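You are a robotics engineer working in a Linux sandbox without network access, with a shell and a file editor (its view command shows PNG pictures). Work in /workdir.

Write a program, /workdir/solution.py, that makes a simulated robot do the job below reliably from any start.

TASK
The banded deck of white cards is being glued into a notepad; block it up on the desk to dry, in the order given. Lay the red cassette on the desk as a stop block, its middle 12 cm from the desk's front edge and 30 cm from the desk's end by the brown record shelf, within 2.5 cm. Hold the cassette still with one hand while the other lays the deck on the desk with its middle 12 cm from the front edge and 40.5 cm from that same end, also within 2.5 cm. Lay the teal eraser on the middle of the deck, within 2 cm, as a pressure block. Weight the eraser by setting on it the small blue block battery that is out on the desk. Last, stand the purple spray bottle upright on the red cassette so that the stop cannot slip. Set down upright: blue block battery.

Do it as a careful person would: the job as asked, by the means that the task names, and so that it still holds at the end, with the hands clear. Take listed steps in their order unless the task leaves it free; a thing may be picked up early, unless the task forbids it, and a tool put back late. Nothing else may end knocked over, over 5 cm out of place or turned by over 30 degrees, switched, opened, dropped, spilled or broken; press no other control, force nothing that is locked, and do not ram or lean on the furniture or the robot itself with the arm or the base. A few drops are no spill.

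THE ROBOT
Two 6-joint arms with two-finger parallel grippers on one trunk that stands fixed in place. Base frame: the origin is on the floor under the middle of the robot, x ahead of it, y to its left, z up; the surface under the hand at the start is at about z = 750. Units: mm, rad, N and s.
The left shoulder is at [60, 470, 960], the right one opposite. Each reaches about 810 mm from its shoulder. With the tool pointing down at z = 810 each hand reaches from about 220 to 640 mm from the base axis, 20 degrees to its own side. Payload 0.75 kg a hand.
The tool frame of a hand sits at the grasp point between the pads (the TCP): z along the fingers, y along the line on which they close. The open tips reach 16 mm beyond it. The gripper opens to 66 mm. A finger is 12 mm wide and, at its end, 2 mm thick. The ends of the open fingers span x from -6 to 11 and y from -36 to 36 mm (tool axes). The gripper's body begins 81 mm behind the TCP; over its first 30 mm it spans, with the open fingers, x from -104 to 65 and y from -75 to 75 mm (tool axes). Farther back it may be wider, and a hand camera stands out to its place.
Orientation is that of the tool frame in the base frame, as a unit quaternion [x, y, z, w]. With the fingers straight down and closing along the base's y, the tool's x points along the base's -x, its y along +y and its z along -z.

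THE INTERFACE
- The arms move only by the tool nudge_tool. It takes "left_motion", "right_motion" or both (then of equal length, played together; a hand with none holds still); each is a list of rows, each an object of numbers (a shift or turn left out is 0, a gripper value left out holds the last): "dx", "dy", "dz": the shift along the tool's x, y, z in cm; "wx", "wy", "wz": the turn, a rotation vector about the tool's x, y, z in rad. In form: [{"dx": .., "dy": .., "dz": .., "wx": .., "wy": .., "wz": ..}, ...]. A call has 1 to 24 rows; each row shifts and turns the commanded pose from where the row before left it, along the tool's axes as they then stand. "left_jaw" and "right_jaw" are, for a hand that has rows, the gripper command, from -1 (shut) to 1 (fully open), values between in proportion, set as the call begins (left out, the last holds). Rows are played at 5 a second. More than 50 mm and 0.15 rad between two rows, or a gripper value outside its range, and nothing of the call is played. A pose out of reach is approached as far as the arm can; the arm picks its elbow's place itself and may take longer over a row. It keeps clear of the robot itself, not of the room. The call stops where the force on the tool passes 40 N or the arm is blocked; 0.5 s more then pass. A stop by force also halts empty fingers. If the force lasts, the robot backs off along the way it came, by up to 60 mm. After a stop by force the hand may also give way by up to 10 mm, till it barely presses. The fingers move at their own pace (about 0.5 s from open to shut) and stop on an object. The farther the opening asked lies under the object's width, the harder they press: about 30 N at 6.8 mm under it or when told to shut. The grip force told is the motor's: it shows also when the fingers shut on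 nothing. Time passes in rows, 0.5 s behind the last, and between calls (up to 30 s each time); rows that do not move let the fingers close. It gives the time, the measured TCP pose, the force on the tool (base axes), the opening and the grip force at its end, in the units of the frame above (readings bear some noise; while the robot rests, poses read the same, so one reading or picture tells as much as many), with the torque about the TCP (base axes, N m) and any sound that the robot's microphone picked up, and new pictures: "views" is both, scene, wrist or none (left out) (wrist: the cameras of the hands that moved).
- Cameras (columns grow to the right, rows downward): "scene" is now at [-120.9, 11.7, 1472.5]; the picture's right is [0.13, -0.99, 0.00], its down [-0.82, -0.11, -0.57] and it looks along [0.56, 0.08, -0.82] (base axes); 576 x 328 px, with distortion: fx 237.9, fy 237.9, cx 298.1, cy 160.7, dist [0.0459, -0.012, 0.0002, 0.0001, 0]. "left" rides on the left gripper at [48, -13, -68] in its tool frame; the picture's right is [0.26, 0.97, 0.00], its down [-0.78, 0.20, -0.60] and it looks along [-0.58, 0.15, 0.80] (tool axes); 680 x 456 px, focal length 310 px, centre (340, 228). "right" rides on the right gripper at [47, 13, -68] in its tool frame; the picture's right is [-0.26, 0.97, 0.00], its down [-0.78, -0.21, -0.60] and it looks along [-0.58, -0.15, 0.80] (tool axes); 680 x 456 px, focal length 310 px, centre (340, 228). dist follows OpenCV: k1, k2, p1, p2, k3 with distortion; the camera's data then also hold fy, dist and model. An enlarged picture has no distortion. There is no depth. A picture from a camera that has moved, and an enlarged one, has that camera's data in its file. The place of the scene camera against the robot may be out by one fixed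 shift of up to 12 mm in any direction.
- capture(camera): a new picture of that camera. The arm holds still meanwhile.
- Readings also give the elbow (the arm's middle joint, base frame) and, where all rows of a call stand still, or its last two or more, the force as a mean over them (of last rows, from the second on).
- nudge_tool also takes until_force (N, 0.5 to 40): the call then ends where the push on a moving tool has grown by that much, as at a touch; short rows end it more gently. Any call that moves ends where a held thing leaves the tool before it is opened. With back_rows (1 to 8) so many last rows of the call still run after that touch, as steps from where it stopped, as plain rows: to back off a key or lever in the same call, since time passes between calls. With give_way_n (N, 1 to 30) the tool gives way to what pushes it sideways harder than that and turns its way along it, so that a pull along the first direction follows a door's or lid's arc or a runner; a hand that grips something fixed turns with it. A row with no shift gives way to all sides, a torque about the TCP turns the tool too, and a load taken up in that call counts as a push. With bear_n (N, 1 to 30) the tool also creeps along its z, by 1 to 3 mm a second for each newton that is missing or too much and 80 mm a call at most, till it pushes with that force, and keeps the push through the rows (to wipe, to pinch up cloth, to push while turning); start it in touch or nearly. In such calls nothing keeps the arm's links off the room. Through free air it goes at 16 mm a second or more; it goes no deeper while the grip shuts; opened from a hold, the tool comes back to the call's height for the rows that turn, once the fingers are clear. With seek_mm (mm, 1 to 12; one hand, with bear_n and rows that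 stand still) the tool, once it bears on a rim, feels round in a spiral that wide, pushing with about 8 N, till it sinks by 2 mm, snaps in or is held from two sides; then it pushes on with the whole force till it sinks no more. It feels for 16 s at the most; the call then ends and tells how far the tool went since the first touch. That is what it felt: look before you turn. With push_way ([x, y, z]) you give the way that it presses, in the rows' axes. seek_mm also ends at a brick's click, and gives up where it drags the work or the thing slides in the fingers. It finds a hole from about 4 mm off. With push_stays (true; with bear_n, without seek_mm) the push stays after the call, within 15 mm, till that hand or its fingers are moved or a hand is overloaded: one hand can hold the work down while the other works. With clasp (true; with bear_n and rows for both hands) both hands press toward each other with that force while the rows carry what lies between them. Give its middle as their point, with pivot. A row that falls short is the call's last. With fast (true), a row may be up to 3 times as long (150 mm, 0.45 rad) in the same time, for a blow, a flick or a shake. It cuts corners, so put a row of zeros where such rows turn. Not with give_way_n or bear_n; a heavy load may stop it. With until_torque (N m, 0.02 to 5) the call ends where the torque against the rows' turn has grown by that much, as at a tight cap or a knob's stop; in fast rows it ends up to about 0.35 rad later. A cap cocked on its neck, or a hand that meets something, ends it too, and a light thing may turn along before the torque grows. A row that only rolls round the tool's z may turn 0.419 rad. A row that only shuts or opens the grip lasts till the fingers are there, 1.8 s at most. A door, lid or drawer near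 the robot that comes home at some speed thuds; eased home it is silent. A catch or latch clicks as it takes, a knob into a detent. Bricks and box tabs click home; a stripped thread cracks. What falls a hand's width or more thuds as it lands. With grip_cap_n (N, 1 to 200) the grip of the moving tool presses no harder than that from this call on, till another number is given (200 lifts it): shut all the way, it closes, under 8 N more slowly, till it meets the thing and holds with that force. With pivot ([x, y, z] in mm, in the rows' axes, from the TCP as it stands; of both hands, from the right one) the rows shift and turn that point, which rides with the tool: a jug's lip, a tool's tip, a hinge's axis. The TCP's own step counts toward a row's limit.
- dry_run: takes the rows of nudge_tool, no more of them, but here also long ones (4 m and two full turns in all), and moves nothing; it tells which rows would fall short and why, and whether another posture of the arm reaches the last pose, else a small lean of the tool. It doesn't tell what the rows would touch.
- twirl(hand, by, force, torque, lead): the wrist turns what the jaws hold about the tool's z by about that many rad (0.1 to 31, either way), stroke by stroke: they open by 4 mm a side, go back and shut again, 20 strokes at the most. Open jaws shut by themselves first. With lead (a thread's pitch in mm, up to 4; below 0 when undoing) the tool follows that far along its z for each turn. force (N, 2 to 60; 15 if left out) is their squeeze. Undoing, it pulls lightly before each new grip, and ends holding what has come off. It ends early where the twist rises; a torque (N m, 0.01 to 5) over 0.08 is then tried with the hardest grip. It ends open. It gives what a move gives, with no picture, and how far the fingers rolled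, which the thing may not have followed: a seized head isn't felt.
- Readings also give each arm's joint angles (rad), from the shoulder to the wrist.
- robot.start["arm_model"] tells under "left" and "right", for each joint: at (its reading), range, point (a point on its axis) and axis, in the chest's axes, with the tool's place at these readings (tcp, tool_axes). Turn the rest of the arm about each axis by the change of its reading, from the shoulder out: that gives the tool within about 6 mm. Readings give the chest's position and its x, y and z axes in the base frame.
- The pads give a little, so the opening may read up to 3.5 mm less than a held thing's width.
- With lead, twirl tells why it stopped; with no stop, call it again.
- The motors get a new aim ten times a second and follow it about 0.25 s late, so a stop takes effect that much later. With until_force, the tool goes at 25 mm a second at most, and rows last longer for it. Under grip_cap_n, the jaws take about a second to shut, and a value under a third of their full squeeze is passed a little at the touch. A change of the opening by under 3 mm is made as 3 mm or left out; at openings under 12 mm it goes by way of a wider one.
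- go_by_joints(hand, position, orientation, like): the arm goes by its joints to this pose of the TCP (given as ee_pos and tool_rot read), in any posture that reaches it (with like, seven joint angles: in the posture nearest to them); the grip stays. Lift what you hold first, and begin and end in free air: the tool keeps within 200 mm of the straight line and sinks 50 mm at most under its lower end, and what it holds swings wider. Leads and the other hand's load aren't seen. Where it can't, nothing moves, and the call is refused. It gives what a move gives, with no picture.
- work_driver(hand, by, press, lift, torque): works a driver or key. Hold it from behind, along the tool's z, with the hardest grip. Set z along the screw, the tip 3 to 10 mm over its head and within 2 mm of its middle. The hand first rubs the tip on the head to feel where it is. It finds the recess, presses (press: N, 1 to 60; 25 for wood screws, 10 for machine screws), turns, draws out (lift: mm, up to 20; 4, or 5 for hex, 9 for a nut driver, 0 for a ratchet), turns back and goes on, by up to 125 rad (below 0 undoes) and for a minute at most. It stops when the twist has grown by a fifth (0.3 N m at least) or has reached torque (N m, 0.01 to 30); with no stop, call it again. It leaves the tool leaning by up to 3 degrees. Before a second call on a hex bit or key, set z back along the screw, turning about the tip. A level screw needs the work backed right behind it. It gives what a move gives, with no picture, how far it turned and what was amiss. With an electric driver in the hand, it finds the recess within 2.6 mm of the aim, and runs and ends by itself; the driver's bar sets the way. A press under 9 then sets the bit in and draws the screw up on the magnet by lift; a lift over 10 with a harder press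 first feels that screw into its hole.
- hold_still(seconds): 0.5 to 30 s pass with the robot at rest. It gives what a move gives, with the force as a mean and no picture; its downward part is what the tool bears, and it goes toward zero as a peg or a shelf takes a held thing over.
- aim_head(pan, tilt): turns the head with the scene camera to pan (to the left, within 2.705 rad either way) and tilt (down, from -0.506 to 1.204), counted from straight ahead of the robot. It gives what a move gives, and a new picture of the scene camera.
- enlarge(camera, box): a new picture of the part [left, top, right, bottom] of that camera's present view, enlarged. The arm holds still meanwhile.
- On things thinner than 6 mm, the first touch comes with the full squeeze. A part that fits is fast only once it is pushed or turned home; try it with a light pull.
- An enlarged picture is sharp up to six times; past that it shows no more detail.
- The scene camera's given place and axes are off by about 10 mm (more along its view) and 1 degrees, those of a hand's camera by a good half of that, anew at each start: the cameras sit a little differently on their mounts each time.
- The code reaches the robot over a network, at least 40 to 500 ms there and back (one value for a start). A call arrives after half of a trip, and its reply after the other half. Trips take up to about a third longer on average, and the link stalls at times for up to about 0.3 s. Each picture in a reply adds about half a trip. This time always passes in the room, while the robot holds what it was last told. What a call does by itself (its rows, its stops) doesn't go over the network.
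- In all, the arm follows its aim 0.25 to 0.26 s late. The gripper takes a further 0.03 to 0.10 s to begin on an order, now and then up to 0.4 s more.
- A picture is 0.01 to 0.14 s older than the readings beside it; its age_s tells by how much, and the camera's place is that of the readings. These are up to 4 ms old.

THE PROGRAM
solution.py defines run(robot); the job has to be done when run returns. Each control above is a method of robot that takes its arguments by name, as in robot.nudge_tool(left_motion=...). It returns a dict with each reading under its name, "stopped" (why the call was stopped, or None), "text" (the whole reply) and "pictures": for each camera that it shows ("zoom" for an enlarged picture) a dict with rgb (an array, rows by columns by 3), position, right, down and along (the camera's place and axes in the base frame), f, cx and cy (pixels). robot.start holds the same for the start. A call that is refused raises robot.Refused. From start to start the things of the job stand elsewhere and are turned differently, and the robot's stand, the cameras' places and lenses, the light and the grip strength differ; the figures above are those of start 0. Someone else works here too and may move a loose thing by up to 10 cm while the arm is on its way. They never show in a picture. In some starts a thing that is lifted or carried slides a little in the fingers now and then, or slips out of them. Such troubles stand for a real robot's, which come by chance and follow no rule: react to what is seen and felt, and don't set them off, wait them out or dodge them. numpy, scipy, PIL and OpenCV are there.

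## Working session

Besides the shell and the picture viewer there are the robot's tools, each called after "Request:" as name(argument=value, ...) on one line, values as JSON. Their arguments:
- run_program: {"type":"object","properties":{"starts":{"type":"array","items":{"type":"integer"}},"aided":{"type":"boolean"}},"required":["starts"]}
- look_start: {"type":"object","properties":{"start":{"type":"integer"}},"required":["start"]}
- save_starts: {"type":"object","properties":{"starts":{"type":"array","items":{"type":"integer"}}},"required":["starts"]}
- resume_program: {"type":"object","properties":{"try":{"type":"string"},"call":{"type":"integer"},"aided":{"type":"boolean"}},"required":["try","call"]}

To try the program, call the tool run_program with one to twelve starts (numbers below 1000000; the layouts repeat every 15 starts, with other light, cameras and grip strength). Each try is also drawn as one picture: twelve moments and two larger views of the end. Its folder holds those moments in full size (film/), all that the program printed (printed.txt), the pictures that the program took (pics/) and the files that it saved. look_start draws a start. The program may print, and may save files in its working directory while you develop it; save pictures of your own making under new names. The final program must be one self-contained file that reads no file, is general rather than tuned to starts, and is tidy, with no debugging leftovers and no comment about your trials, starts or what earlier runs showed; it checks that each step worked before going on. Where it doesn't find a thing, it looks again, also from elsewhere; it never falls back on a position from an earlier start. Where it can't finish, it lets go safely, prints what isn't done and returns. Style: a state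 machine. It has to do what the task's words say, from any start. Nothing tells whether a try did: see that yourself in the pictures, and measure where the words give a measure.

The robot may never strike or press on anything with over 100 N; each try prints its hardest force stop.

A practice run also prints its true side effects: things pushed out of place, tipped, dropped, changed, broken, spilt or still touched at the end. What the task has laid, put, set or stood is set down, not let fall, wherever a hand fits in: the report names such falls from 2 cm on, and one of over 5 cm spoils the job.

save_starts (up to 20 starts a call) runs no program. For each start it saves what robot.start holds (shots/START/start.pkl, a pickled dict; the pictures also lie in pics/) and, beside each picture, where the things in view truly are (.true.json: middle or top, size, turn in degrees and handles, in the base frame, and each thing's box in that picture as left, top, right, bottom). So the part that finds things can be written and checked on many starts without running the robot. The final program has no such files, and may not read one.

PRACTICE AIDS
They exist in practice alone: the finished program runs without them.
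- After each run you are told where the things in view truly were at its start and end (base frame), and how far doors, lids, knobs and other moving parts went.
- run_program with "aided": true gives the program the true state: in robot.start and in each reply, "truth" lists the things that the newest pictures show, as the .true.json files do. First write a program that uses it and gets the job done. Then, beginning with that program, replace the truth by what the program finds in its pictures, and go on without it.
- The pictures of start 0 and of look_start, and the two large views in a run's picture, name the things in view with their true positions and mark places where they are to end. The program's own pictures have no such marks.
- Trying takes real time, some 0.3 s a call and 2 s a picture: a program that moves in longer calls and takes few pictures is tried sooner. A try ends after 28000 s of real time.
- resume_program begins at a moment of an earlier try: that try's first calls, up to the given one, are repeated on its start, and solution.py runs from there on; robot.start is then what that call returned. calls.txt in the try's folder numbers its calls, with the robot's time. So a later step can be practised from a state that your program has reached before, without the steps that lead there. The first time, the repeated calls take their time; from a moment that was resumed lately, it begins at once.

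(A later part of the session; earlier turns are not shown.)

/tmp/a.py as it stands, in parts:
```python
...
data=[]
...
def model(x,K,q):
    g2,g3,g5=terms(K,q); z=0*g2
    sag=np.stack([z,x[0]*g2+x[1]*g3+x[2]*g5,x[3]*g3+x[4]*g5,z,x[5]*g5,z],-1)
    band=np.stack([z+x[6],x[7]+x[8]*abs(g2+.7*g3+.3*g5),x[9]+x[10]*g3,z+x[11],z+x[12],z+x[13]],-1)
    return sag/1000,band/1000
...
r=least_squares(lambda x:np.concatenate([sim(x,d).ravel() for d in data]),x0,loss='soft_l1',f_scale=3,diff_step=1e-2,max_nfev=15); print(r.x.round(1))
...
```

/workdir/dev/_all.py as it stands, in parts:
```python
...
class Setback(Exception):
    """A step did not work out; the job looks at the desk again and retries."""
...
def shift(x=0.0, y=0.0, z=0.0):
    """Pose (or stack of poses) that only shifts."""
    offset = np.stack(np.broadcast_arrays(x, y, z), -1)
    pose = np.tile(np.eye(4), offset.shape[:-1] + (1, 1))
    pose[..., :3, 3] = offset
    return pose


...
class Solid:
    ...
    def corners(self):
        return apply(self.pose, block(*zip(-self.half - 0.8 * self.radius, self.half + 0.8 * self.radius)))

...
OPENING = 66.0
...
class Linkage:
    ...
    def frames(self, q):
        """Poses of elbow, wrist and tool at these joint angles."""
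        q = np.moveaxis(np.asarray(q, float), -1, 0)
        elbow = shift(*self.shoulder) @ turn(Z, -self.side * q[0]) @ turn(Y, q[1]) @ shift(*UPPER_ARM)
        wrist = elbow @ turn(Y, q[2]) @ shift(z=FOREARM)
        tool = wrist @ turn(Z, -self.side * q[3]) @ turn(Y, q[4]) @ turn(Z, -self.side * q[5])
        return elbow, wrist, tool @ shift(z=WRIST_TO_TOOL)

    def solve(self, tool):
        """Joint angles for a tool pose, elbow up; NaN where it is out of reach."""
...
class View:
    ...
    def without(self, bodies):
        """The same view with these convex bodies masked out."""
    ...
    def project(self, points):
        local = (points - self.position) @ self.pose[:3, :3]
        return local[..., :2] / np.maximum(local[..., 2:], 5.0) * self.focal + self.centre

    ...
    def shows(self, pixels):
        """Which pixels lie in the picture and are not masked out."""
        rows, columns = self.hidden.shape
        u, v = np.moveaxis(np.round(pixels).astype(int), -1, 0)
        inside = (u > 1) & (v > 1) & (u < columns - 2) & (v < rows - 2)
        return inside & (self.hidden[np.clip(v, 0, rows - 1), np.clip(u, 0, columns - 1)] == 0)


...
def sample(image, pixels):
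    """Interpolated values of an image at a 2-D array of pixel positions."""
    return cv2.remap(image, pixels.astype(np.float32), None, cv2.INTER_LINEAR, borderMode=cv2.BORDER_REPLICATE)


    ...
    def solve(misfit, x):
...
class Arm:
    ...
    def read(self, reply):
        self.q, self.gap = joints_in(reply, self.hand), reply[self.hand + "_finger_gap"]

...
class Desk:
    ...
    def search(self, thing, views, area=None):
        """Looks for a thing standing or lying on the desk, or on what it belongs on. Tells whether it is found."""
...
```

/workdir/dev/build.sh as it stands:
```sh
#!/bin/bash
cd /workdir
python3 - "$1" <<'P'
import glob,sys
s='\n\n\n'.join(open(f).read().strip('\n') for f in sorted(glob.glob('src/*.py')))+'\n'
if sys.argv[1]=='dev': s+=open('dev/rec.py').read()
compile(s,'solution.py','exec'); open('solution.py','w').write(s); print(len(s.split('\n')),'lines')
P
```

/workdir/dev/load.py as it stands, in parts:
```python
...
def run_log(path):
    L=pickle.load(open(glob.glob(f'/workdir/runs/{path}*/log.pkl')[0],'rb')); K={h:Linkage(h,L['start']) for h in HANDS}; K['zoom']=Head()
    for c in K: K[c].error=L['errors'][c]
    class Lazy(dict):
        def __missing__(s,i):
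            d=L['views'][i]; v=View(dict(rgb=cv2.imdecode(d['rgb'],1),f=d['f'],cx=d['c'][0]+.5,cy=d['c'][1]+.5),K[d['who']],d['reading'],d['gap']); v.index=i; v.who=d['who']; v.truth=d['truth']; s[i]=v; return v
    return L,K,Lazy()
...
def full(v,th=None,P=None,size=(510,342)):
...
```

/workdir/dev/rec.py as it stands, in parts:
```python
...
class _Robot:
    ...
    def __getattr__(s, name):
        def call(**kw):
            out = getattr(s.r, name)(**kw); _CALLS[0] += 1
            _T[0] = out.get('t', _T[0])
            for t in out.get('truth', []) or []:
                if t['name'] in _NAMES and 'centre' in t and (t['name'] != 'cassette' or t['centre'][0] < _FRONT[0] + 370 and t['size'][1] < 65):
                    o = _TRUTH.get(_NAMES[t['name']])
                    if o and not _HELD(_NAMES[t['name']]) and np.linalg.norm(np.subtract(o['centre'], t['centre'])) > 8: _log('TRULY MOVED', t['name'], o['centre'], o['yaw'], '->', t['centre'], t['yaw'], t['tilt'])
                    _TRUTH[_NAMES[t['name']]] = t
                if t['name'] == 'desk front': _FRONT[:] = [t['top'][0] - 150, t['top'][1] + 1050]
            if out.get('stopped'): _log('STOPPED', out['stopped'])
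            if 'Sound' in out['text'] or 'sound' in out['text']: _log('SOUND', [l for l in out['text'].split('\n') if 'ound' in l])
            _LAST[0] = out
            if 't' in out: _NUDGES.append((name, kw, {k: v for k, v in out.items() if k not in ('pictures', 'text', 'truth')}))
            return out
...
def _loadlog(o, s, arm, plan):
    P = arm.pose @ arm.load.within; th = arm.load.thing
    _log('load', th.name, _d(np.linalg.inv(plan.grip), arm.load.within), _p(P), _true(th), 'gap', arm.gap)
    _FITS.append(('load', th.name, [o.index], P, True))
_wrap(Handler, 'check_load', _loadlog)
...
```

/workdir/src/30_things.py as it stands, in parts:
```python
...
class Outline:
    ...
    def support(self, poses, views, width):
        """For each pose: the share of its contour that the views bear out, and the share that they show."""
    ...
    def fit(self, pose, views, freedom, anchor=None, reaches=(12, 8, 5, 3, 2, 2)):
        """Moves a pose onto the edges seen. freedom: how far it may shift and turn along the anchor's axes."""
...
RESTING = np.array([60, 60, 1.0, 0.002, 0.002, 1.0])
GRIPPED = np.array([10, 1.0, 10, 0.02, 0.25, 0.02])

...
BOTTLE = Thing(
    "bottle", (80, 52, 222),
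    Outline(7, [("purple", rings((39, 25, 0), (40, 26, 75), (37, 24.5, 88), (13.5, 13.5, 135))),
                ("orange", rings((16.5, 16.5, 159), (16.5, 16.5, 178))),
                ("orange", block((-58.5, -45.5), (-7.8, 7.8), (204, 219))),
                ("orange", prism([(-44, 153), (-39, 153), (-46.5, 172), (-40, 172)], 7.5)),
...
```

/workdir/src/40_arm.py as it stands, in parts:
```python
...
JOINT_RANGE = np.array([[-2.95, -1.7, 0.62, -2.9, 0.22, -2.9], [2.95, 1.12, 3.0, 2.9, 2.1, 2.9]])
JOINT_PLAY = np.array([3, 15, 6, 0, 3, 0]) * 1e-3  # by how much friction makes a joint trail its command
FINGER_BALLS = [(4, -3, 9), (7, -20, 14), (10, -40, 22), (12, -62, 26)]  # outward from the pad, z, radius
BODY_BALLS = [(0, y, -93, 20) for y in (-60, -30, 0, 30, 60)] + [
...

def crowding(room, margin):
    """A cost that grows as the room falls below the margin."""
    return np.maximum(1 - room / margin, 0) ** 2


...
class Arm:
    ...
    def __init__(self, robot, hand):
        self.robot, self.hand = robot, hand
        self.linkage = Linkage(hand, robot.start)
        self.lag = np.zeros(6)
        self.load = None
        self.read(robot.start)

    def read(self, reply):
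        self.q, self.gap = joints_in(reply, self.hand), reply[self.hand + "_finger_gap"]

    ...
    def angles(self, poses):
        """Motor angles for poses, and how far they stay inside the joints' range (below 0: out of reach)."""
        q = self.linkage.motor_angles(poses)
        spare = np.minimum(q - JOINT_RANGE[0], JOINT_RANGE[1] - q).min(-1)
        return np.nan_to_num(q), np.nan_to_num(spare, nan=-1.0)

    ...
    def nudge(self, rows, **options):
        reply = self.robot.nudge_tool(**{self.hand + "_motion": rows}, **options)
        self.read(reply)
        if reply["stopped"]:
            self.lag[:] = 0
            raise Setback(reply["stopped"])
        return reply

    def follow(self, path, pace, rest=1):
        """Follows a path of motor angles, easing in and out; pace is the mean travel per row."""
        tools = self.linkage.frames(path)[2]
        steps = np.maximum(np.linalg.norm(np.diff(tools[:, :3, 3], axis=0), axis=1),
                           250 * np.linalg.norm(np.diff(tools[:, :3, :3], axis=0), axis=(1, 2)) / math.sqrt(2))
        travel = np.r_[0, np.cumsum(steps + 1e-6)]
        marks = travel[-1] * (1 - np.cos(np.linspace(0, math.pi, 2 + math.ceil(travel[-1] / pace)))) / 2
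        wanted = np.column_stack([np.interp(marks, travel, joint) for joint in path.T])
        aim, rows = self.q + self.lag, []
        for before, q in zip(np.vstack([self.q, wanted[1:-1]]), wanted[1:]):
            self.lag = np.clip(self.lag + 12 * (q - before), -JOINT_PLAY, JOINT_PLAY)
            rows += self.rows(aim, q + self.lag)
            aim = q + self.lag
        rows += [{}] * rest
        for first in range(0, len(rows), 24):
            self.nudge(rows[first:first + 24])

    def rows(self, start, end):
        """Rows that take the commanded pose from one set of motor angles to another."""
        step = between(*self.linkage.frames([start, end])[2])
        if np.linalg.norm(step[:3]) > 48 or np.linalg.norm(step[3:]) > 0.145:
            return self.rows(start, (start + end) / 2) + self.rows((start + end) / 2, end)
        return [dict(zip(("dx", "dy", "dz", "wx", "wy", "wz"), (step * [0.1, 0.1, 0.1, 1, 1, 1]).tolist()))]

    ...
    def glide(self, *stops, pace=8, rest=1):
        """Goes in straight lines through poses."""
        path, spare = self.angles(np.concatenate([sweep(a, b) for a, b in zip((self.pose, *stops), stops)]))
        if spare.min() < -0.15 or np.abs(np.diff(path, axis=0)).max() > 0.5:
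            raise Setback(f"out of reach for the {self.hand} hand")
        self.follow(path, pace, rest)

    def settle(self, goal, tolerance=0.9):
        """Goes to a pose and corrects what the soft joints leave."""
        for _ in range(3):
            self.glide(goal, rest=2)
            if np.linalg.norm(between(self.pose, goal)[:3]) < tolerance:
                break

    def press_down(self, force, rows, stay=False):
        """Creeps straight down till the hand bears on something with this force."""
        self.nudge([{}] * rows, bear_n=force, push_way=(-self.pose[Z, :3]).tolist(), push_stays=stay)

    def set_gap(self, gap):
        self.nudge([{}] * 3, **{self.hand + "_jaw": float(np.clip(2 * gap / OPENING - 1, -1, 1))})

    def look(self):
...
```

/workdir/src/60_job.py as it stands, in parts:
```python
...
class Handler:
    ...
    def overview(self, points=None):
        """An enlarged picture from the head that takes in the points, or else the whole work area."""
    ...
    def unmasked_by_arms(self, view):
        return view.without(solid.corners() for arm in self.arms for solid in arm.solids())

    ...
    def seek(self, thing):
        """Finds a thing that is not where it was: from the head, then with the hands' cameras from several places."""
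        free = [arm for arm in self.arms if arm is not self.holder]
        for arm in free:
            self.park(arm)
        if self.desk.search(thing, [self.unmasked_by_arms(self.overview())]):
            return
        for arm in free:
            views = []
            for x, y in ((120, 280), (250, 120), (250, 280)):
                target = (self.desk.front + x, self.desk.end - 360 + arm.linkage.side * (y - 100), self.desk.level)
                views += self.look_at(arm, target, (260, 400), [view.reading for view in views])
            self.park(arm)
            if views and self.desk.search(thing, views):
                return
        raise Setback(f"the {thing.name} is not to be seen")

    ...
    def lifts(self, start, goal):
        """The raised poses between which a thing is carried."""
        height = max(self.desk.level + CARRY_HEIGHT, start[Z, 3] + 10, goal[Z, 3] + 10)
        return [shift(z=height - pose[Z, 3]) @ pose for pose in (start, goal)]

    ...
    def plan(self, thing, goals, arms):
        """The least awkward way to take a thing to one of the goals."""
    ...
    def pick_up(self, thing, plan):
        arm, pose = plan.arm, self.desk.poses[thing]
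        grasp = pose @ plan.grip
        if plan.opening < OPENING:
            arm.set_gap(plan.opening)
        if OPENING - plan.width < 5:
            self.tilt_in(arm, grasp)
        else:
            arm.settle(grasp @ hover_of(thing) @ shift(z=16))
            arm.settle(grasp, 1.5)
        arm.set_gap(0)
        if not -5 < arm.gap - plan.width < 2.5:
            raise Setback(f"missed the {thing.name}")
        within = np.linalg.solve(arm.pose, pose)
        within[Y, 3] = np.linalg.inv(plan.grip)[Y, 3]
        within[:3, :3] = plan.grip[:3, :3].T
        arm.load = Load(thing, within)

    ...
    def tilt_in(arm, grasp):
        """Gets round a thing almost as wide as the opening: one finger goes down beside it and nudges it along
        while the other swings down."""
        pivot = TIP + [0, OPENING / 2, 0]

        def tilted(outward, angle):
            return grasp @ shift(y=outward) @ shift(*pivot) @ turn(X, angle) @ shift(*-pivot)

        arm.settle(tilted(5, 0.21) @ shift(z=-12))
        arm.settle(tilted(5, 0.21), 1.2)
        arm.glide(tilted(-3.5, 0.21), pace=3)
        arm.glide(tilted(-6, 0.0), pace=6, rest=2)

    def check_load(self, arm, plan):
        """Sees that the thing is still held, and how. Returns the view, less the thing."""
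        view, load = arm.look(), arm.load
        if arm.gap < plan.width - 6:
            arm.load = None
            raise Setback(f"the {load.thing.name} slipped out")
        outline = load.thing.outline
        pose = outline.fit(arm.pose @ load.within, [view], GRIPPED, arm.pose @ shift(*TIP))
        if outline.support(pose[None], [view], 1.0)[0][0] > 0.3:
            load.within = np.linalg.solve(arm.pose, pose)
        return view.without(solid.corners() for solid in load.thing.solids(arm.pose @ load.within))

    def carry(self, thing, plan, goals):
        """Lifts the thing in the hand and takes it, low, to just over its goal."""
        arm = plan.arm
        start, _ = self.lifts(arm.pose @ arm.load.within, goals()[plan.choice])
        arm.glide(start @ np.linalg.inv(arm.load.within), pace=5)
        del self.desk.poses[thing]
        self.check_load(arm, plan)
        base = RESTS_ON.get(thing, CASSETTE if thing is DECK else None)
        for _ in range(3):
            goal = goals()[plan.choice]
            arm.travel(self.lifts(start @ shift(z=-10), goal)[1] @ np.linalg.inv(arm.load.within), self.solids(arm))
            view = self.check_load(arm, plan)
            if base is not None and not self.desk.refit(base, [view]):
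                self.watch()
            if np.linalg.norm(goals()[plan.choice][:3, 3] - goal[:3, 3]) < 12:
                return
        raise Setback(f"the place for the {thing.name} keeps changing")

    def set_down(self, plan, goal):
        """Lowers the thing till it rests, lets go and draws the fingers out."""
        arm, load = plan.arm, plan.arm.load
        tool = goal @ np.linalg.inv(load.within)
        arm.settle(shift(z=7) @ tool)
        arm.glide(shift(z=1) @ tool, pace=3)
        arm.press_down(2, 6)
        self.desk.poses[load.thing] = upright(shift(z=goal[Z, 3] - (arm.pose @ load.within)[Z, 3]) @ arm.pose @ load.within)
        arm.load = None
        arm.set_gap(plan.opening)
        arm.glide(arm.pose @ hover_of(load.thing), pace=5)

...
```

```bash
cd /workdir && cat >> /tmp/a.py <<'P'
print()
for d in data[1:3]:
    run,hand,D,K,q0=d; x=r.x; C0=K.frames(q0+model(x,K,q0)[0])[2]; q=q0
    for s in D:
        p=K.solve(C0@s['path']); sag,band=model(x,K,p); qq=q
        for c,a,b in zip(p,sag,band): q=np.clip(q,c-a-b,c-a+b)
        if s['n']>44: print(s['n'],'dc',((p[-1]-p[0])*1000).round(0),'dq',((s['q']-qq)*1000).round(0),'lag',((p[-1]-sag[-1]-s['q'])*1000).round(0))
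        q=s['q']
P
python3 /tmp/a.py 007_start13 007_start7 | tail -62
```

```text
45 dc [ 873. 1182. -788.  227. -729. 2484.] dq [ 866. 1162. -768.  229. -724. 2479.] lag [  3.  19. -15.   1.  -3.   8.]
46 dc [ 179.  241. -162.   46. -151.  517.] dq [ 176.  246. -170.   46. -155.  513.] lag [ 6. 17. -8.  2.  1. 12.]
47 dc [0. 0. 0. 0. 0. 0.] dq [0. 0. 0. 1. 0. 0.] lag [ 6. 17. -8.  1.  1. 12.]
48 dc [   5.   89.   51.   60. -139.  -56.] dq [   9.   86.   47.   60. -144.  -46.] lag [ 2. 21. -4.  1.  5.  2.]
49 dc [0. 0. 0. 0. 0. 0.] dq [0. 1. 0. 0. 0. 0.] lag [ 2. 20. -4.  1.  5.  2.]
50 dc [ -90.  155. -284.  212.  286. -196.] dq [ -88.  159. -286.  206.  290. -192.] lag [ 0. 17. -2.  7.  0. -2.]
51 dc [  9. -36.  31.   4. -18.  -6.] dq [  4.   0.  28.  10. -19. -10.] lag [  5. -19.   1.   2.   1.   2.]
52 dc [ -7.  -6. -22.  -5.  13.   4.] dq [ -2.  -2. -17.  -5.  17.   5.] lag [  1. -24.  -4.   2.  -3.   1.]
53 dc [ 16.  66. -40.  -6. -15.  12.] dq [  9.  23. -32.   0. -20.  -2.] lag [  8.  20. -11.  -4.   2.  15.]
54 dc [ 1. 12. -5. -4. 16. 13.] dq [ 3. 12. -7. -9. 10. 20.] lag [ 6. 20. -9.  0.  8.  7.]
55 dc [ 11. -50.  54.   9. -30.  -7.] dq [  6. -19.  40.   2. -30.  -6.] lag [ 11. -10.   5.   7.   8.   6.]
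56 dc [  84.  -82.  175. -217. -246.  200.] dq [  85.  -94.  173. -206. -242.  208.] lag [ 9.  2.  6. -4.  4. -2.]
57 dc [0. 0. 0. 0. 0. 0.] dq [ 4. -2.  0. -2.  7. -5.] lag [ 5.  4.  6. -2. -3.  3.]
58 dc [0. 0. 0. 0. 0. 0.] dq [0. 0. 0. 0. 0. 0.] lag [ 5.  4.  6. -2. -3.  3.]
59 dc [0. 0. 0. 0. 0. 0.] dq [ 1.  0.  2. -2. -7. -2.] lag [ 4.  4.  4. -0.  4.  5.]
60 dc [ -25. -164.  170.   16.    6.  -30.] dq [ -17. -133.  169.   14.    1.  -30.] lag [ -3. -29.   6.   2.   8.   5.]
61 dc [ -848. -1070.   620.  -235.   801. -2248.] dq [ -847. -1094.   611.  -234.   805. -2237.] lag [ -5. -27.  16.   1.   3.  -7.]
62 dc [-279. -321.  187.  -79.  242. -699.] dq [-279. -335.  194.  -78.  243. -700.] lag [ -4. -21.   9.  -1.   1.  -6.]
63 dc [0. 0. 0. 0. 0. 0.] dq [-2.  0.  0.  0.  3. -3.] lag [ -2. -21.   9.  -1.  -2.  -3.]
64 dc [ 911. 1153. -766.  196. -740. 2436.] dq [ 899. 1143. -744.  195. -740. 2420.] lag [ 10.  14. -14.   0.   0.  13.]
65 dc [ 214.  268. -178.   47. -177.  580.] dq [ 220.  267. -178.   46. -178.  585.] lag [  5.  20. -14.   2.   2.   8.]
66 dc [0. 0. 0. 0. 0. 0.] dq [ 0.  0. -1.  0.  0.  0.] lag [  5.  20. -13.   2.   2.   8.]
67 dc [  27.   44.  118.   -4. -195.   82.] dq [  26.   47.   96.    3. -185.   77.] lag [ 6. 17.  8. -5. -9. 14.]
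68 dc [0. 0. 0. 0. 0. 0.] dq [0. 0. 0. 0. 0. 0.] lag [ 6. 17.  8. -5. -9. 14.]
69 dc [ -93.  114. -192.  280.  220. -274.] dq [ -85.  117. -182.  269.  213. -259.] lag [-2. 14. -1.  6. -3. -1.]
70 dc [ -1. -17.  -1.   2.   3.  -6.] dq [-2.  0. -2.  0.  4. -3.] lag [-1. -3.  0.  8. -3. -4.]
71 dc [  7. -16.   4.   1.  -7.  -3.] dq [  2.   0.   6.   2. -13.  -3.] lag [  4. -19.  -2.   7.   3.  -4.]
72 dc [  7.  67. -51.  -5.  17.  12.] dq [  9.  32. -46.   2.  16.   5.] lag [ 3. 17. -7.  0.  4.  3.]
73 dc [ -8.   5.  -1.  -6. -11.   6.] dq [ -4.   5.  -5. -11.  -9.   8.] lag [-1. 17. -3.  5.  2.  1.]
74 dc [ 8.  0. 16.  4. 10. -2.] dq [ 0.  2.  0.  2.  7. -5.] lag [ 7. 15. 13.  7.  5.  4.]
75 dc [ 16. -45.  30.   4. -27.   9.] dq [  5. -16.  33.  10. -22.  -3.] lag [ 18. -14.  10.   0.  -0.  16.]
76 dc [  95.  -50.  109. -302. -204.  299.] dq [ 102.  -52.  114. -300. -208.  309.] lag [ 10. -12.   4.  -1.   4.   6.]
77 dc [0. 0. 0. 0. 0. 0.] dq [ 3.  0.  0.  7.  0. -7.] lag [  7. -12.   4.  -8.   4.  13.]
78 dc [  0. -41.   3. -13.  42.  16.] dq [  2. -21.   5. -17.  44.  21.] lag [  5. -32.   3.  -5.   2.   8.]
79 dc [0. 0. 0. 0. 0. 0.] dq [ 0. -2.  0.  0.  0.  0.] lag [  5. -30.   3.  -5.   2.   8.]
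80 dc [-222. -200.  367.  325.  -78. -562.] dq [-217. -206.  361.  310.  -72. -548.] lag [  1. -27.   9.  11.  -4.  -6.]
81 dc [0. 0. 0. 0. 0. 0.] dq [0. 0. 2. 0. 0. 0.] lag [  1. -27.   7.  11.  -4.  -6.]
82 dc [ -2.  66. -15.  31. -30. -40.] dq [ -1.  24.  -2.  32. -28. -37.] lag [ 0. 16. -6.  9. -6. -9.]
83 dc [-1. 12.  7. -2.  9. -3.] dq [ 0. 13. -2.  3.  0. -9.] lag [-1. 14.  3.  4.  3. -3.]
84 dc [ -1. -21.   8.  -5.   3.   6.] dq [-2.  0.  2. -5.  7.  4.] lag [ 1. -7.  9.  5. -1. -1.]
85 dc [  7.  31.  -9.  11. -20. -11.] dq [  0.   8.   2.  14. -10. -14.] lag [  8.  16.  -2.   2. -11.   3.]
45 dc [ 202. 1137. -298.  420. -948. 2039.] dq [ 195. 1133. -288.  419. -945. 2030.] lag [ 3. 17. -8.  2. -6.  7.]
46 dc [  3.  15.  -4.   6. -12.  27.] dq [  5.  16.  -9.   7. -14.  30.] lag [ 1. 16. -3.  1. -4.  4.]
47 dc [0. 0. 0. 0. 0. 0.] dq [ 0.  0.  0.  0. -1.  0.] lag [ 1. 16. -3.  1. -3.  4.]
48 dc [ -38.   83.   81.   80. -153. -132.] dq [ -36.   84.   68.   75. -145. -120.] lag [ -1.  16.   9.   6. -11.  -8.]
49 dc [0. 0. 0. 0. 0. 0.] dq [0. 0. 0. 0. 0. 0.] lag [ -1.  16.   9.   6. -11.  -8.]
50 dc [  89.  -91.  190.    9. -354.   26.] dq [  85.  -58.  194.   21. -360.   10.] lag [  3. -18.   4.  -6.  -4.   8.]
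51 dc [ -8.  -5. -16. -14.  14.  19.] dq [ -5.  -5.  -7. -19.  13.  19.] lag [ -0. -18.  -5.  -1.  -2.   8.]
52 dc [  9.   7.  14.   4. -11.   1.] dq [  7.   0.   7.  -5. -11.   9.] lag [  2. -11.   2.   7.  -2.  -0.]
53 dc [  1.  62. -35.  30. -12. -27.] dq [  0.  31. -26.  31.  -9. -28.] lag [ 2. 21. -7.  6. -5.  0.]
54 dc [ 1.  7. 15. -0. -3.  0.] dq [  0.   9.   5.  16.  -5. -14.] lag [  3.  19.   3. -10.  -3.  15.]
55 dc [-17.  13. -44. -27.  26.  16.] dq [-12.  14. -35. -42.  23.  35.] lag [-2. 18. -6.  5.  0. -5.]
56 dc [ -59.   94. -185.   23.  305.  -60.] dq [ -56.   96. -187.   19.  303.  -54.] lag [ -5.  18.  -4.   9.   1. -11.]
57 dc [0. 0. 0. 0. 0. 0.] dq [-2.  2. -3.  2.  0. -5.] lag [-3. 16. -1.  7.  1. -6.]
58 dc [ -0. -75.  -0. -27.  40.  34.] dq [ -3. -39.   0. -19.  39.  26.] lag [ -0. -21.  -1.  -0.   2.   2.]
59 dc [0. 0. 0. 0. 0. 0.] dq [0. 0. 0. 0. 0. 0.] lag [ -0. -21.  -1.  -0.   2.   2.]
60 dc [ 172.   99. -152.  -98.   24.  252.] dq [ 171.   60. -142. -102.   19.  249.] lag [  1.  20. -10.   3.   7.   5.]
61 dc [0. 0. 0. 0. 0. 0.] dq [0. 0. 0. 0. 0. 0.] lag [  1.  20. -10.   3.   7.   5.]
62 dc [-11.  35.  -7.  23. -27. -18.] dq [ -7.  34.  -8.  21. -19. -14.] lag [-3. 21. -9.  5. -1.  0.]
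63 dc [ 8.  1. 13.  1. -2. -4.] dq [  5.   4.   7.   6. -11.   0.] lag [ 0. 18. -3.  1.  7. -4.]
64 dc [ -9. -33. -18.  -4.  15.  -5.] dq [ -5.  -2. -16. -13.  25.   0.] lag [ -4. -13.  -5.  10.  -3.  -8.]
65 dc [  8.  42.  21.  15. -34. -12.] dq [  3.  12.   7.  16. -25. -17.] lag [  2.  18.   9.   9. -12.  -3.]
```

```bash
cd /workdir && cat > /tmp/a.py <<'P'
exec(open('/workdir/dev/load.py').read())
for run,front in (('007_start7',295),('007_start13',195),('007_start3',245)):
    L,K,V=run_log(run); lev=L['desk'][2]
    x,y=np.meshgrid(np.arange(front-24.,front+25,2),np.arange(-250.,300,5),indexing='ij')
    P=np.dstack([x,y,np.full(x.shape,lev)])
    print(run,lev,'     ',' '.join('%3d'%v for v in x[:,0]-front))
    for i in range(18):
        v=V[i]; px=v.project(P); seen=v.shows(px).all(0)
        if seen.sum()>10:
            g=np.median(sample(v.balanced,px).mean(2)[:,seen],1)
            print('%2d %5s cam x%4d z%4d'%(i,v.who,v.position[0]-front,v.position[2]-750),' '.join('%3d'%(100*a) for a in g))
P
python3 /tmp/a.py
```

```text
007_start7 748.6919072568137       -24 -22 -20 -18 -16 -14 -12 -10  -8  -6  -4  -2   0   2   4   6   8  10  12  14  16  18  20  22  24
 0  zoom cam x-401 z 725  29  28  27  27  27  27  32  36  35  37  36  36  37  37  56  84  79  80  80  80  81  81  81  81  81
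 2  left cam x  38 z 319  29  30  33  34  34  35  35  35  35  33  31  23  22  20  35  79  80  81  81  81  81  81  81  81  81
 3  left cam x  81 z 235  37  39  37  36  37  35  32  32  31  30  31  32  31  32  38  89  99 101 102 103 103 105 106 106 106
 5  left cam x -34 z 159  25  25  26  32  30  29  34  35  32  31  31  40  27  28  50  87  87  87  88  88  88  88  88  88  88
 7  left cam x -10 z 175  24  23  24  25  25  25  25  25  26  26  27  27  28  32  39  88  90  90  90  90  90  89  90  90  91
 8  left cam x-117 z 220  43  42  40  39  39  38  41  45  64  64  64  64  63  63  76 103 103 103 103 103 103 103 103 103 104
 9 right cam x 122 z 227  28  29  29  29  29  29  30  30  30  30  30  30  29  30  29  53  73  73  73  73  73  73  73  73  73
10 right cam x -53 z 248  18  17  16  23  24  24  25  25  25  25  25  26  53  53  53  77  78  79  82  83  85  86  88  93  96
11 right cam x -27 z 258  20  21  21  20  20  21  20  20  21  25  20  18  22  54  60 100 101 100 101 101 102 103 102 102 101
13 right cam x -32 z 136  22  23  22  24  20  24  31  29  29  29  36  32  28  29  29  84  86  87  87  87  86  87  86  87  87
15 right cam x 136 z 156  39  40  42  43  43  44  44  43  44  44  45  44  44  42  47  51  91  82  74  80  74  67  67  61  64
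16 right cam x -56 z 212  24  24  24  24  24  24  25  24  24  24  25  50  62  62  61 104 109 109 109 108 108 109 108 108 107
17  zoom cam x-401 z 725  28  28  27  27  27  26  31  35  35  36  35  35  35  36  57  85  80  80  80  80  80  80  80  80  80
007_start13 748.0336843355421       -24 -22 -20 -18 -16 -14 -12 -10  -8  -6  -4  -2   0   2   4   6   8  10  12  14  16  18  20  22  24
 2  left cam x  39 z 225  18  18  18  18  18  18  18  18  18  20  21  21  22  22  54  60  61  63  63  64  64  65  65  66  66
 3  left cam x 106 z 247  44  43  43  43  45  46  45  45  46  49  49  47  45  44  45  66  72  73  74  75  76  77  77  77  78
 5  left cam x 197 z 174  38  40  41  40  40  41  42  42  42  44  44  44  44  41  39  41  52  72  71  72  73  73  74  74  74
 7  left cam x  78 z 184  44  45  46  45  44  44  44  45  45  46  46  44  46  45  53  76  80  81  82  83  84  85  85  85  87
 8  left cam x 271 z 258  45  45  46  46  47  46  46  45  44  45  45  45  45  44  47  48  50  62  68  69  70  71  71  71  72
10 right cam x  57 z 246  29  31  32  32  32  32  27  30  31  31  31  31  28  27  24  24  26  27  26  27  27  27  27  27  27
11 right cam x  69 z 261  17  18  19  22  30  31  31  31  31  26  29  30  30  30  31  33  41  42  51  61  60  60  62  61  61
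13 right cam x  98 z 159  42  41  40  40  40  40  39  39  38  39  39  39  39  38  39  40  41  37  28  30  29  30  30  30  30
15 right cam x 248 z 169  32  32  29  32  31  32  33  33  32  33  33  34  31  31  32  34  55  64  63  64  64  63  67  70  72
16 right cam x 369 z 238  38  38  38  38  38  38  38  38  38  38  38  38  37  37  38  43  54  60  61  59  59  61  63  63  64
007_start3 752.4526833656439       -24 -22 -20 -18 -16 -14 -12 -10  -8  -6  -4  -2   0   2   4   6   8  10  12  14  16  18  20  22  24
 0  zoom cam x-378 z 718  29  28  27  28  28  28  28  27  33  62  71  70  70  70  70  73  92  95  94  94  93  92  91  90  89
 2  left cam x -48 z 232  24  26  30  24  25  32  34  34  34  33  33  34  49  80  80  93 112 108 107 106 106 106 105 104 104
 3  left cam x  82 z 267  60  59  56  60  60  59  58  56  52  53  51  50  46  37  34  61 141 139 139 139 139 138 137 137 139
 5  left cam x 135 z 142  43  42  44  43  43  43  44  43  43  40  44  44  43  42  43  44  47 103 118 115 115 114 113 112 112
 7  left cam x  98 z 132  55  57  56  57  59  57  56  55  55  58  55  55  57  58  57  56 112 132 128 124 122 120 118 115 115
 8  left cam x 372 z 234  36  36  37  36  36  36  36  36  36  37  37  37  36  36  37  38  37  40  46  59  76  91  97  96  95
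 9 right cam x 175 z 230  44  43  42  43  43  42  41  42  42  42  42  42  41  42  43  41  61  96  94  94  93  92  90  89  88
10 right cam x 125 z 284  35  35  36  35  35  36  34  34  34  34  35  35  35  36  36  33  80  90  88  87  86  85  84  82  82
11 right cam x  15 z 256  26  25  26  26  25  25  24  23  23  22  20  21  22  21  22  20  86 104 104 104 104 103 103 101  98
15 right cam x 183 z 168  42  42  42  42  42  41  43  44  43  45  44  43  42  43  43  42  38 106 112 112 112 110 108 107 105
16 right cam x -11 z 215  25  26  25  25  26  26  26  27  27  27  27  27  27  28  27  78 108 108 109 109 108 109 107 105 102
17  zoom cam x-378 z 718  29  28  28  27  28  28  28  28  33  62  71  70  70  70  70  73  92  95  95  94  93  92  91  90  89
```

```bash
cd /workdir && ls start0 start0/pics; grep -o '"[a-z_]*goal[^}]*}' start0/pics/*.json shots/0/pics/*.json | head -5; python3 -c "
import cv2
a=cv2.imread('start0/pics/000_left.png');b=cv2.imread('start0/pics/000_right.png')
import numpy as np
cv2.imwrite('view/w.png',np.hstack([a,b]))"
```

```text
start0:
pics

start0/pics:
000_left.json
000_left.png
000_right.json
000_right.png
000_scene.json
000_scene.png
```

View /workdir/view/w.png

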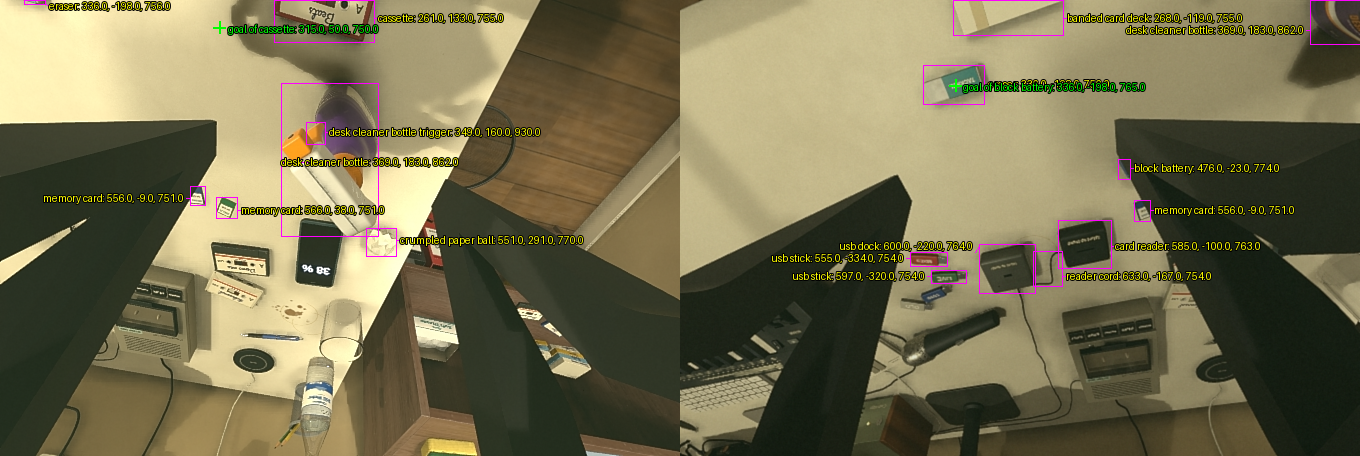

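```bash
cd /workdir
python3 - <<'P'
p='src/40_arm.py'; s=open(p).read()
s=s.replace('''JOINT_PLAY = np.array([3, 15, 6, 0, 3, 0]) * 1e-3  # by how much friction makes a joint trail its command
''','')
s=s.replace('''def crowding(''','''def softness(q):
    """How far each joint sags from its command under the arm's weight, and how far friction makes it trail."""
    strain = math.sin(q[1] + 0.2) + 0.7 * math.sin(q[1] + q[2])
    return np.array([0, -18, -3, 0, 0, 0]) * strain * 1e-3, np.array([2.5, 8 + 6.5 * abs(strain), 5.5, 2, 2, 3]) * 1e-3


def crowding(''')
s=s.replace('''        self.lag = np.zeros(6)
        self.load = None
        self.read(robot.start)
''','''        self.load = None
        self.read(robot.start)
        self.aim = self.q + softness(self.q)[0]  # the motor angles that are commanded
        self.drift = np.zeros(6)  # what softness() does not explain
''')
s=s.replace('''            self.lag[:] = 0
''','''            self.aim = self.q
''')
old=s[s.index('        aim, rows = self.q + self.lag, []'):s.index('        rows += [{}] * rest')]
new='''        sag, play = softness(self.q)
        lag = np.clip(self.aim - self.q - sag - self.drift, -play, play)
        self.drift, rows = self.aim - self.q - sag - lag, []
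        for before, q in zip(np.vstack([self.q, wanted[1:-1]]), wanted[1:]):
            sag, play = softness(q)
            lag = np.clip(lag + 12 * (q - before), -play, play)
            rows += self.rows(self.aim, q + sag + self.drift + lag)
            self.aim = q + sag + self.drift + lag
'''
s=s.replace(old,new)
s=s.replace('def settle(self, goal, tolerance=0.9):','def settle(self, goal, tolerance=1.8):')
s=s.replace('''push_stays=stay)
''','''push_stays=stay)
        sag, play = softness(self.q)
        downward = self.angles(shift(z=-1) @ self.pose)[0] - self.q
        self.aim = self.q + sag + self.drift + np.clip(20 * downward, -play, play)
''')
open(p,'w').write(s)

p='src/30_things.py'; s=open(p).read()
s=s.replace('GRIPPED = np.array([10, 1.0, 10, 0.02, 0.25, 0.02])','GRIPPED = np.array([0.7, 0.7, 10, 0.002, 0.002, 0.01])')
open(p,'w').write(s)

p='src/60_job.py'; s=open(p).read()
s=s.replace('''        if OPENING - plan.width < 5:''','''        if OPENING - plan.width < 12:''')
s=s.replace('''            arm.settle(grasp, 1.5)
''','''            arm.settle(grasp, 2.5)
''')
old=s[s.index('        arm.settle(tilted(5, 0.21) @ shift(z=-12))'):s.index('    def check_load(')]
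new='''        arm.settle(tilted(7, 0.23) @ shift(z=-12), 2.5)
        arm.settle(tilted(7, 0.23), 2.5)
        arm.settle(tilted(-6, 0.23), 2.5)
        arm.glide(tilted(-13, 0.0), pace=6, rest=2)

'''
s=s.replace(old,new)
old=s[s.index('        outline = load.thing.outline\n'):s.index('        return view.without(solid.corners() for solid in load')]
new='''        outline, views = load.thing.outline, [self.unmasked_by_arms(self.overview())] if load.thing is BOTTLE else [view]
        pose = outline.fit(arm.pose @ load.within, views, GRIPPED)
        if outline.support(pose[None], views, 1.0)[0][0] > 0.3:
            load.within = np.linalg.solve(arm.pose, pose)
'''
s=s.replace(old,new)
s=s.replace("arm.glide(shift(z=1) @ tool, pace=3)","arm.glide(shift(z=2) @ tool, pace=3)")
s=s.replace("start[Z, 3] + 10, goal[Z, 3] + 10)","start[Z, 3] + 15, goal[Z, 3] + 15)").replace("self.lifts(start @ shift(z=-10), goal)","self.lifts(start @ shift(z=-15), goal)")
s=s.replace('''        raise Setback(f"the {thing.name} is not to be seen")''','''        self.desk.poses.pop(thing, None)
        raise Setback(f"the {thing.name} is not to be seen")''')
open(p,'w').write(s)
p='dev/rec.py'; s=open(p).read()
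s=s.replace("_FRONT[:] = [t['top'][0] - 150,","_FRONT[:] = [t['top'][0] - 150,")
s=s.replace("_FITS.append(('load', th.name, [o.index], P, True))","_FITS.append(('load', th.name, [o.index, o.index + 1] if th is BOTTLE else [o.index], P, True))")
open(p,'w').write(s)
P
cat > dev/sum.py <<'P'
# sum.py RUNPREFIX : short report on the runs
import sys,glob,re,numpy as np
for d in sorted(glob.glob(f'/workdir/runs/{sys.argv[1]}*'),key=lambda d:(d.split('_')[0],int(d.split('start')[-1]))):
    try: L=open(d+'/dbg.txt').read().split('\n')
    except Exception: continue
    err=np.array([[float(v) for v in re.search(r'err \[(.*?)\]',l).group(1).split()] for l in L if ' glide ' in l] or [[0,0,0]])
    print('==',d.split('/')[-1],L[-2].split()[:2],'glide rms',np.sqrt((err**2).mean(0)).round(1),'max',np.abs(err).max(0))
    for l in L:
        if re.search('TRULY|STOPP|SOUND|RECOV|SEEK|Error|Traceback'+(('|'+sys.argv[2]) if len(sys.argv)>2 else ''),l): print('  ',l[:200])
P
dev/build.sh dev
```

```text
1611 lines
```

Request:
run_program(starts=[7,13,5,12], aided=true)

```text
start 7: the program ran to its end; ended at 423 s after 214 calls; force stops 0; side effects: none; picture: runs/008_start7/film.png
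truly, at the start (base frame, mm): cassette middle [430.0, 174.0, 755.0], turned -90.0 degrees; desk front top [445.0, -650.0, 750.0], turned -90.0 degrees; banded card deck middle [416.0, -123.0, 755.0], turned -90.0 degrees; eraser middle [526.0, -102.0, 756.0], turned -90.0 degrees; block battery middle [508.0, 101.0, 774.0], turned 66.0 degrees; desk cleaner bottle middle [565.0, 231.0, 862.0], turned -107.0 degrees; desk cleaner bottle trigger middle [573.0, 260.0, 930.0], turned to -0.0 degrees (shut 0.0, open 20.0)
truly, at the end (base frame, mm): cassette middle [423.0, 100.0, 755.0], turned -89.0 degrees; desk front top [445.0, -650.0, 750.0], turned -90.0 degrees; banded card deck middle [416.0, -2.0, 755.0], turned -89.0 degrees; eraser middle [417.0, 1.0, 767.0], turned -89.0 degrees; block battery middle [418.0, 0.0, 797.0], turned -88.0 degrees; desk cleaner bottle middle [565.0, 231.0, 862.0], turned -107.0 degrees; desk cleaner bottle trigger middle [573.0, 260.0, 930.0], turned to -0.0 degrees (shut 0.0, open 20.0)
truly, parts that move: desk cleaner bottle trigger turns from 0 (shut) to 20 (open) degrees: -0 at the start, -0 to -0 on the way, -0 at the end; top drawer unit drawer slides from 0 (shut) to 455 (open) mm: 0 at the start, 0 to 0 on the way, 0 at the end; tape play key slides from 0 (shut) to 2 (open) mm: -0 at the start, -0 to -0 on the way, -0 at the end; tape rewind key slides from 0 (shut) to 2 (open) mm: -0 at the start, -0 to -0 on the way, -0 at the end; tape forward key slides from 0 (shut) to 2 (open) mm: -0 at the start, -0 to -0 on the way, -0 at the end; pitch wheel turns from -40 (shut) to 40 (open) degrees: -0 at the start, -0 to -0 on the way, -0 at the end; modulation wheel turns from 0 (shut) to 80 (open) degrees: -0 at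 the start, -0 to -0 on the way, -0 at the end; tape stop key slides from 0 (shut) to 2 (open) mm: -0 at the start, -0 to -0 on the way, -0 at the end
STAND_BOTTLE: no free way for the left hand
STAND_BOTTLE: no free way for the left hand
STAND_BOTTLE: no free way for the left hand
STAND_BOTTLE: no free way for the left hand
STAND_BOTTLE: no free way for the left hand
STAND_BOTTLE: no free way for the left hand
STAND_BOTTLE: no free way for the left hand
STAND_BOTTLE: no free way for the left hand
STAND_BOTTLE: no free way for the left hand
STAND_BOTTLE: no free way for the left hand
STAND_BOTTLE: no free way for the left hand
not in place: bottle
t 422.5 calls 214 views 72 cpu 25

start 13: the program ran to its end; ended at 505 s after 228 calls; force stops 0; side effects: none; picture: runs/008_start13/film.png
truly, at the start (base frame, mm): cassette middle [277.0, 150.0, 755.0], turned -90.0 degrees; desk front top [345.0, -700.0, 750.0], turned -90.0 degrees; banded card deck middle [258.0, -129.0, 755.0], turned -90.0 degrees; eraser middle [418.0, -121.0, 756.0], turned -90.0 degrees; block battery middle [395.0, 64.0, 774.0], turned 44.0 degrees; desk cleaner bottle middle [422.0, 246.0, 862.0], turned -175.0 degrees; memory card middle [556.0, -9.0, 751.0], turned -80.0 degrees; card reader middle [585.0, -100.0, 763.0], turned -90.0 degrees; memory card middle [566.0, 38.0, 751.0], turned -105.0 degrees; mobile phone middle [620.0, 200.0, 754.0], turned -84.0 degrees; usb dock middle [600.0, -220.0, 764.0], turned -90.0 degrees; reader cord middle [633.0, -167.0, 754.0]; usb stick middle [555.0, -334.0, 754.0], turned -20.0 degrees; usb stick middle [597.0, -320.0, 754.0], turned -12.0 degrees; cassette middle [670.0, 70.0, 755.0], turned -82.0 degrees
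truly, at the end (base frame, mm): cassette middle [319.0, 53.0, 755.0], turned -91.0 degrees; desk front top [345.0, -700.0, 750.0], turned -90.0 degrees; banded card deck middle [321.0, -58.0, 755.0], turned -90.0 degrees; eraser middle [321.0, -55.0, 767.0], turned -90.0 degrees; block battery middle [322.0, -58.0, 797.0], turned 90.0 degrees; desk cleaner bottle middle [321.0, 59.0, 872.0], turned -91.0 degrees; desk cleaner bottle trigger middle [321.0, 89.0, 940.0], turned to -0.0 degrees (shut 0.0, open 20.0); pitch wheel middle [555.0, -565.0, 790.0], turned to -0.0 degrees (shut -40.0, open 40.0); volume slider middle [555.0, -627.0, 813.0], slid to 22.0 (shut 0.0, open 44.0)
truly, parts that move: pitch wheel turns from -40 (shut) to 40 (open) degrees: -0 at the start, -0 to -0 on the way, -0 at the end; volume slider slides from 0 (shut) to 44 (open) mm: 22 at the start, 22 to 22 on the way, 22 at the end; modulation wheel turns from 0 (shut) to 80 (open) degrees: -0 at the start, -0 to -0 on the way, -0 at the end; desk cleaner bottle trigger turns from 0 (shut) to 20 (open) degrees: -0 at the start, -0 to -0 on the way, -0 at the end; tape rewind key slides from 0 (shut) to 2 (open) mm: -0 at the start, -0 to -0 on the way, -0 at the end; tape play key slides from 0 (shut) to 2 (open) mm: -0 at the start, -0 to -0 on the way, -0 at the end; tape forward key slides from 0 (shut) to 2 (open) mm: -0 at the start, -0 to -0 on the way, -0 at the end; microphone switch turns from -10 (shut) to 10 (open) degrees: -10 at the start, -10 to -10 on the way, -10 at the end
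SURVEY: the bottle is not to be seen
done
t 504.2 calls 228 views 62 cpu 29

start 5: the program ran to its end; ended at 577 s after 291 calls; force stops 0; side effects: none; picture: runs/008_start5/film.png
truly, at the start (base frame, mm): cassette middle [324.0, 165.0, 755.0], turned -90.0 degrees; desk front top [395.0, -650.0, 750.0], turned -90.0 degrees; banded card deck middle [328.0, -118.0, 755.0], turned -90.0 degrees; eraser middle [462.0, -76.0, 756.0], turned -90.0 degrees; block battery middle [476.0, 31.0, 774.0], turned -73.0 degrees; desk cleaner bottle middle [442.0, 197.0, 862.0], turned -178.0 degrees; card reader middle [635.0, -50.0, 763.0], turned -90.0 degrees; memory card middle [606.0, 41.0, 751.0], turned -80.0 degrees; usb dock middle [650.0, -170.0, 764.0], turned -90.0 degrees; memory card middle [616.0, 88.0, 751.0], turned -105.0 degrees; usb stick middle [605.0, -284.0, 754.0], turned -20.0 degrees; reader cord middle [683.0, -117.0, 754.0]; crumpled paper ball middle [601.0, 341.0, 770.0], turned -90.0 degrees
truly, at the end (base frame, mm): cassette middle [364.0, 105.0, 755.0], turned -91.0 degrees; desk front top [395.0, -650.0, 750.0], turned -90.0 degrees; banded card deck middle [372.0, -3.0, 755.0], turned -90.0 degrees; eraser middle [375.0, 3.0, 767.0], turned -90.0 degrees; block battery middle [377.0, 5.0, 797.0], turned -89.0 degrees; desk cleaner bottle middle [370.0, 105.0, 872.0], turned -90.0 degrees; desk cleaner bottle trigger middle [371.0, 135.0, 940.0], turned to -0.0 degrees (shut 0.0, open 20.0)
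truly, parts that move: desk cleaner bottle trigger turns from 0 (shut) to 20 (open) degrees: -0 at the start, -0 to -0 on the way, -0 at the end; tape rewind key slides from 0 (shut) to 2 (open) mm: -0 at the start, -0 to -0 on the way, -0 at the end; tape play key slides from 0 (shut) to 2 (open) mm: -0 at the start, -0 to -0 on the way, -0 at the end; tape forward key slides from 0 (shut) to 2 (open) mm: -0 at the start, -0 to -0 on the way, -0 at the end; top drawer unit drawer slides from 0 (shut) to 455 (open) mm: 0 at the start, 0 to 0 on the way, 0 at the end; pitch wheel turns from -40 (shut) to 40 (open) degrees: -0 at the start, -0 to -0 on the way, -0 at the end; microphone switch turns from -10 (shut) to 10 (open) degrees: -10 at the start, -10 to -10 on the way, -10 at the end; tape stop key slides from 0 (shut) to 2 (open) mm: -0 at the start, -0 to -0 on the way, -0 at the end
LAY_DECK: stopped in row 6 (right hand): the held thing left the tool; the commanded pose is now the measured one
SET_BATTERY: the battery is not in its place
SET_BATTERY: no way to move the battery
SET_BATTERY: no way to move the battery
SET_BATTERY: no way to move the battery
SET_BATTERY: no way to move the battery
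SET_BATTERY: no way to move the battery
SET_BATTERY: no way to move the battery
SET_BATTERY: no way to move the battery
SET_BATTERY: no way to move the battery
SET_BATTERY: no way to move the battery
not in place: battery
t 574.1 calls 291 views 92 cpu 31

start 12: the program ran to its end; ended at 588 s after 246 calls; force stops 0; side effects: none; picture: runs/008_start12/film.png
truly, at the start (base frame, mm): cassette middle [325.0, 110.0, 755.0], turned -90.0 degrees; banded card deck middle [324.0, -136.0, 755.0], turned -90.0 degrees; eraser middle [411.0, -154.0, 756.0], turned -90.0 degrees; block battery middle [498.0, 12.0, 774.0], turned 37.0 degrees; desk cleaner bottle middle [495.0, 96.0, 862.0], turned 67.0 degrees; desk cleaner bottle trigger middle [482.0, 68.0, 930.0], turned to -0.0 degrees (shut 0.0, open 20.0); crumpled paper ball middle [601.0, 291.0, 770.0], turned -90.0 degrees; memory card middle [616.0, 38.0, 751.0], turned -105.0 degrees; memory card middle [606.0, -9.0, 751.0], turned -80.0 degrees; mobile phone middle [670.0, 200.0, 754.0], turned -84.0 degrees; card reader middle [635.0, -100.0, 763.0], turned -90.0 degrees; usb dock middle [650.0, -220.0, 764.0], turned -90.0 degrees; reader cord middle [683.0, -167.0, 754.0]; usb stick middle [605.0, -334.0, 754.0], turned -20.0 degrees; cassette middle [720.0, 70.0, 755.0], turned -82.0 degrees
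truly, at the end (base frame, mm): cassette middle [375.0, 57.0, 755.0], turned -90.0 degrees; desk front top [395.0, -700.0, 750.0], turned -90.0 degrees; banded card deck middle [324.0, -136.0, 755.0], turned -90.0 degrees; eraser middle [411.0, -154.0, 756.0], turned -90.0 degrees; block battery middle [498.0, 12.0, 774.0], turned 37.0 degrees; desk cleaner bottle middle [495.0, 96.0, 862.0], turned 67.0 degrees
truly, parts that move: desk cleaner bottle trigger turns from 0 (shut) to 20 (open) degrees: -0 at the start, -0 to -0 on the way, -0 at the end; top drawer unit drawer slides from 0 (shut) to 455 (open) mm: 0 at the start, 0 to 0 on the way, 0 at the end; tape play key slides from 0 (shut) to 2 (open) mm: -0 at the start, -0 to -0 on the way, -0 at the end; tape forward key slides from 0 (shut) to 2 (open) mm: -0 at the start, -0 to -0 on the way, -0 at the end; tape rewind key slides from 0 (shut) to 2 (open) mm: -0 at the start, -0 to -0 on the way, -0 at the end; pitch wheel turns from -40 (shut) to 40 (open) degrees: -0 at the start, -0 to -0 on the way, -0 at the end; modulation wheel turns from 0 (shut) to 80 (open) degrees: -0 at the start, -0 to -0 on the way, -0 at the end; microphone switch turns from -10 (shut) to 10 (open) degrees: -10 at the start, -10 to -10 on the way, -10 at the end
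LAY_DECK: could not hold the cassette
LAY_DECK: could not hold the cassette
LAY_DECK: could not hold the cassette
LAY_DECK: could not hold the cassette
LAY_DECK: could not hold the cassette
LAY_DECK: could not hold the cassette
LAY_DECK: could not hold the cassette
LAY_DECK: could not hold the cassette
LAY_DECK: could not hold the cassette
LAY_DECK: could not hold the cassette
LAY_DECK: could not hold the cassette
not in place: deck, eraser, battery, bottle
t 588.2 calls 246 views 62 cpu 25
```

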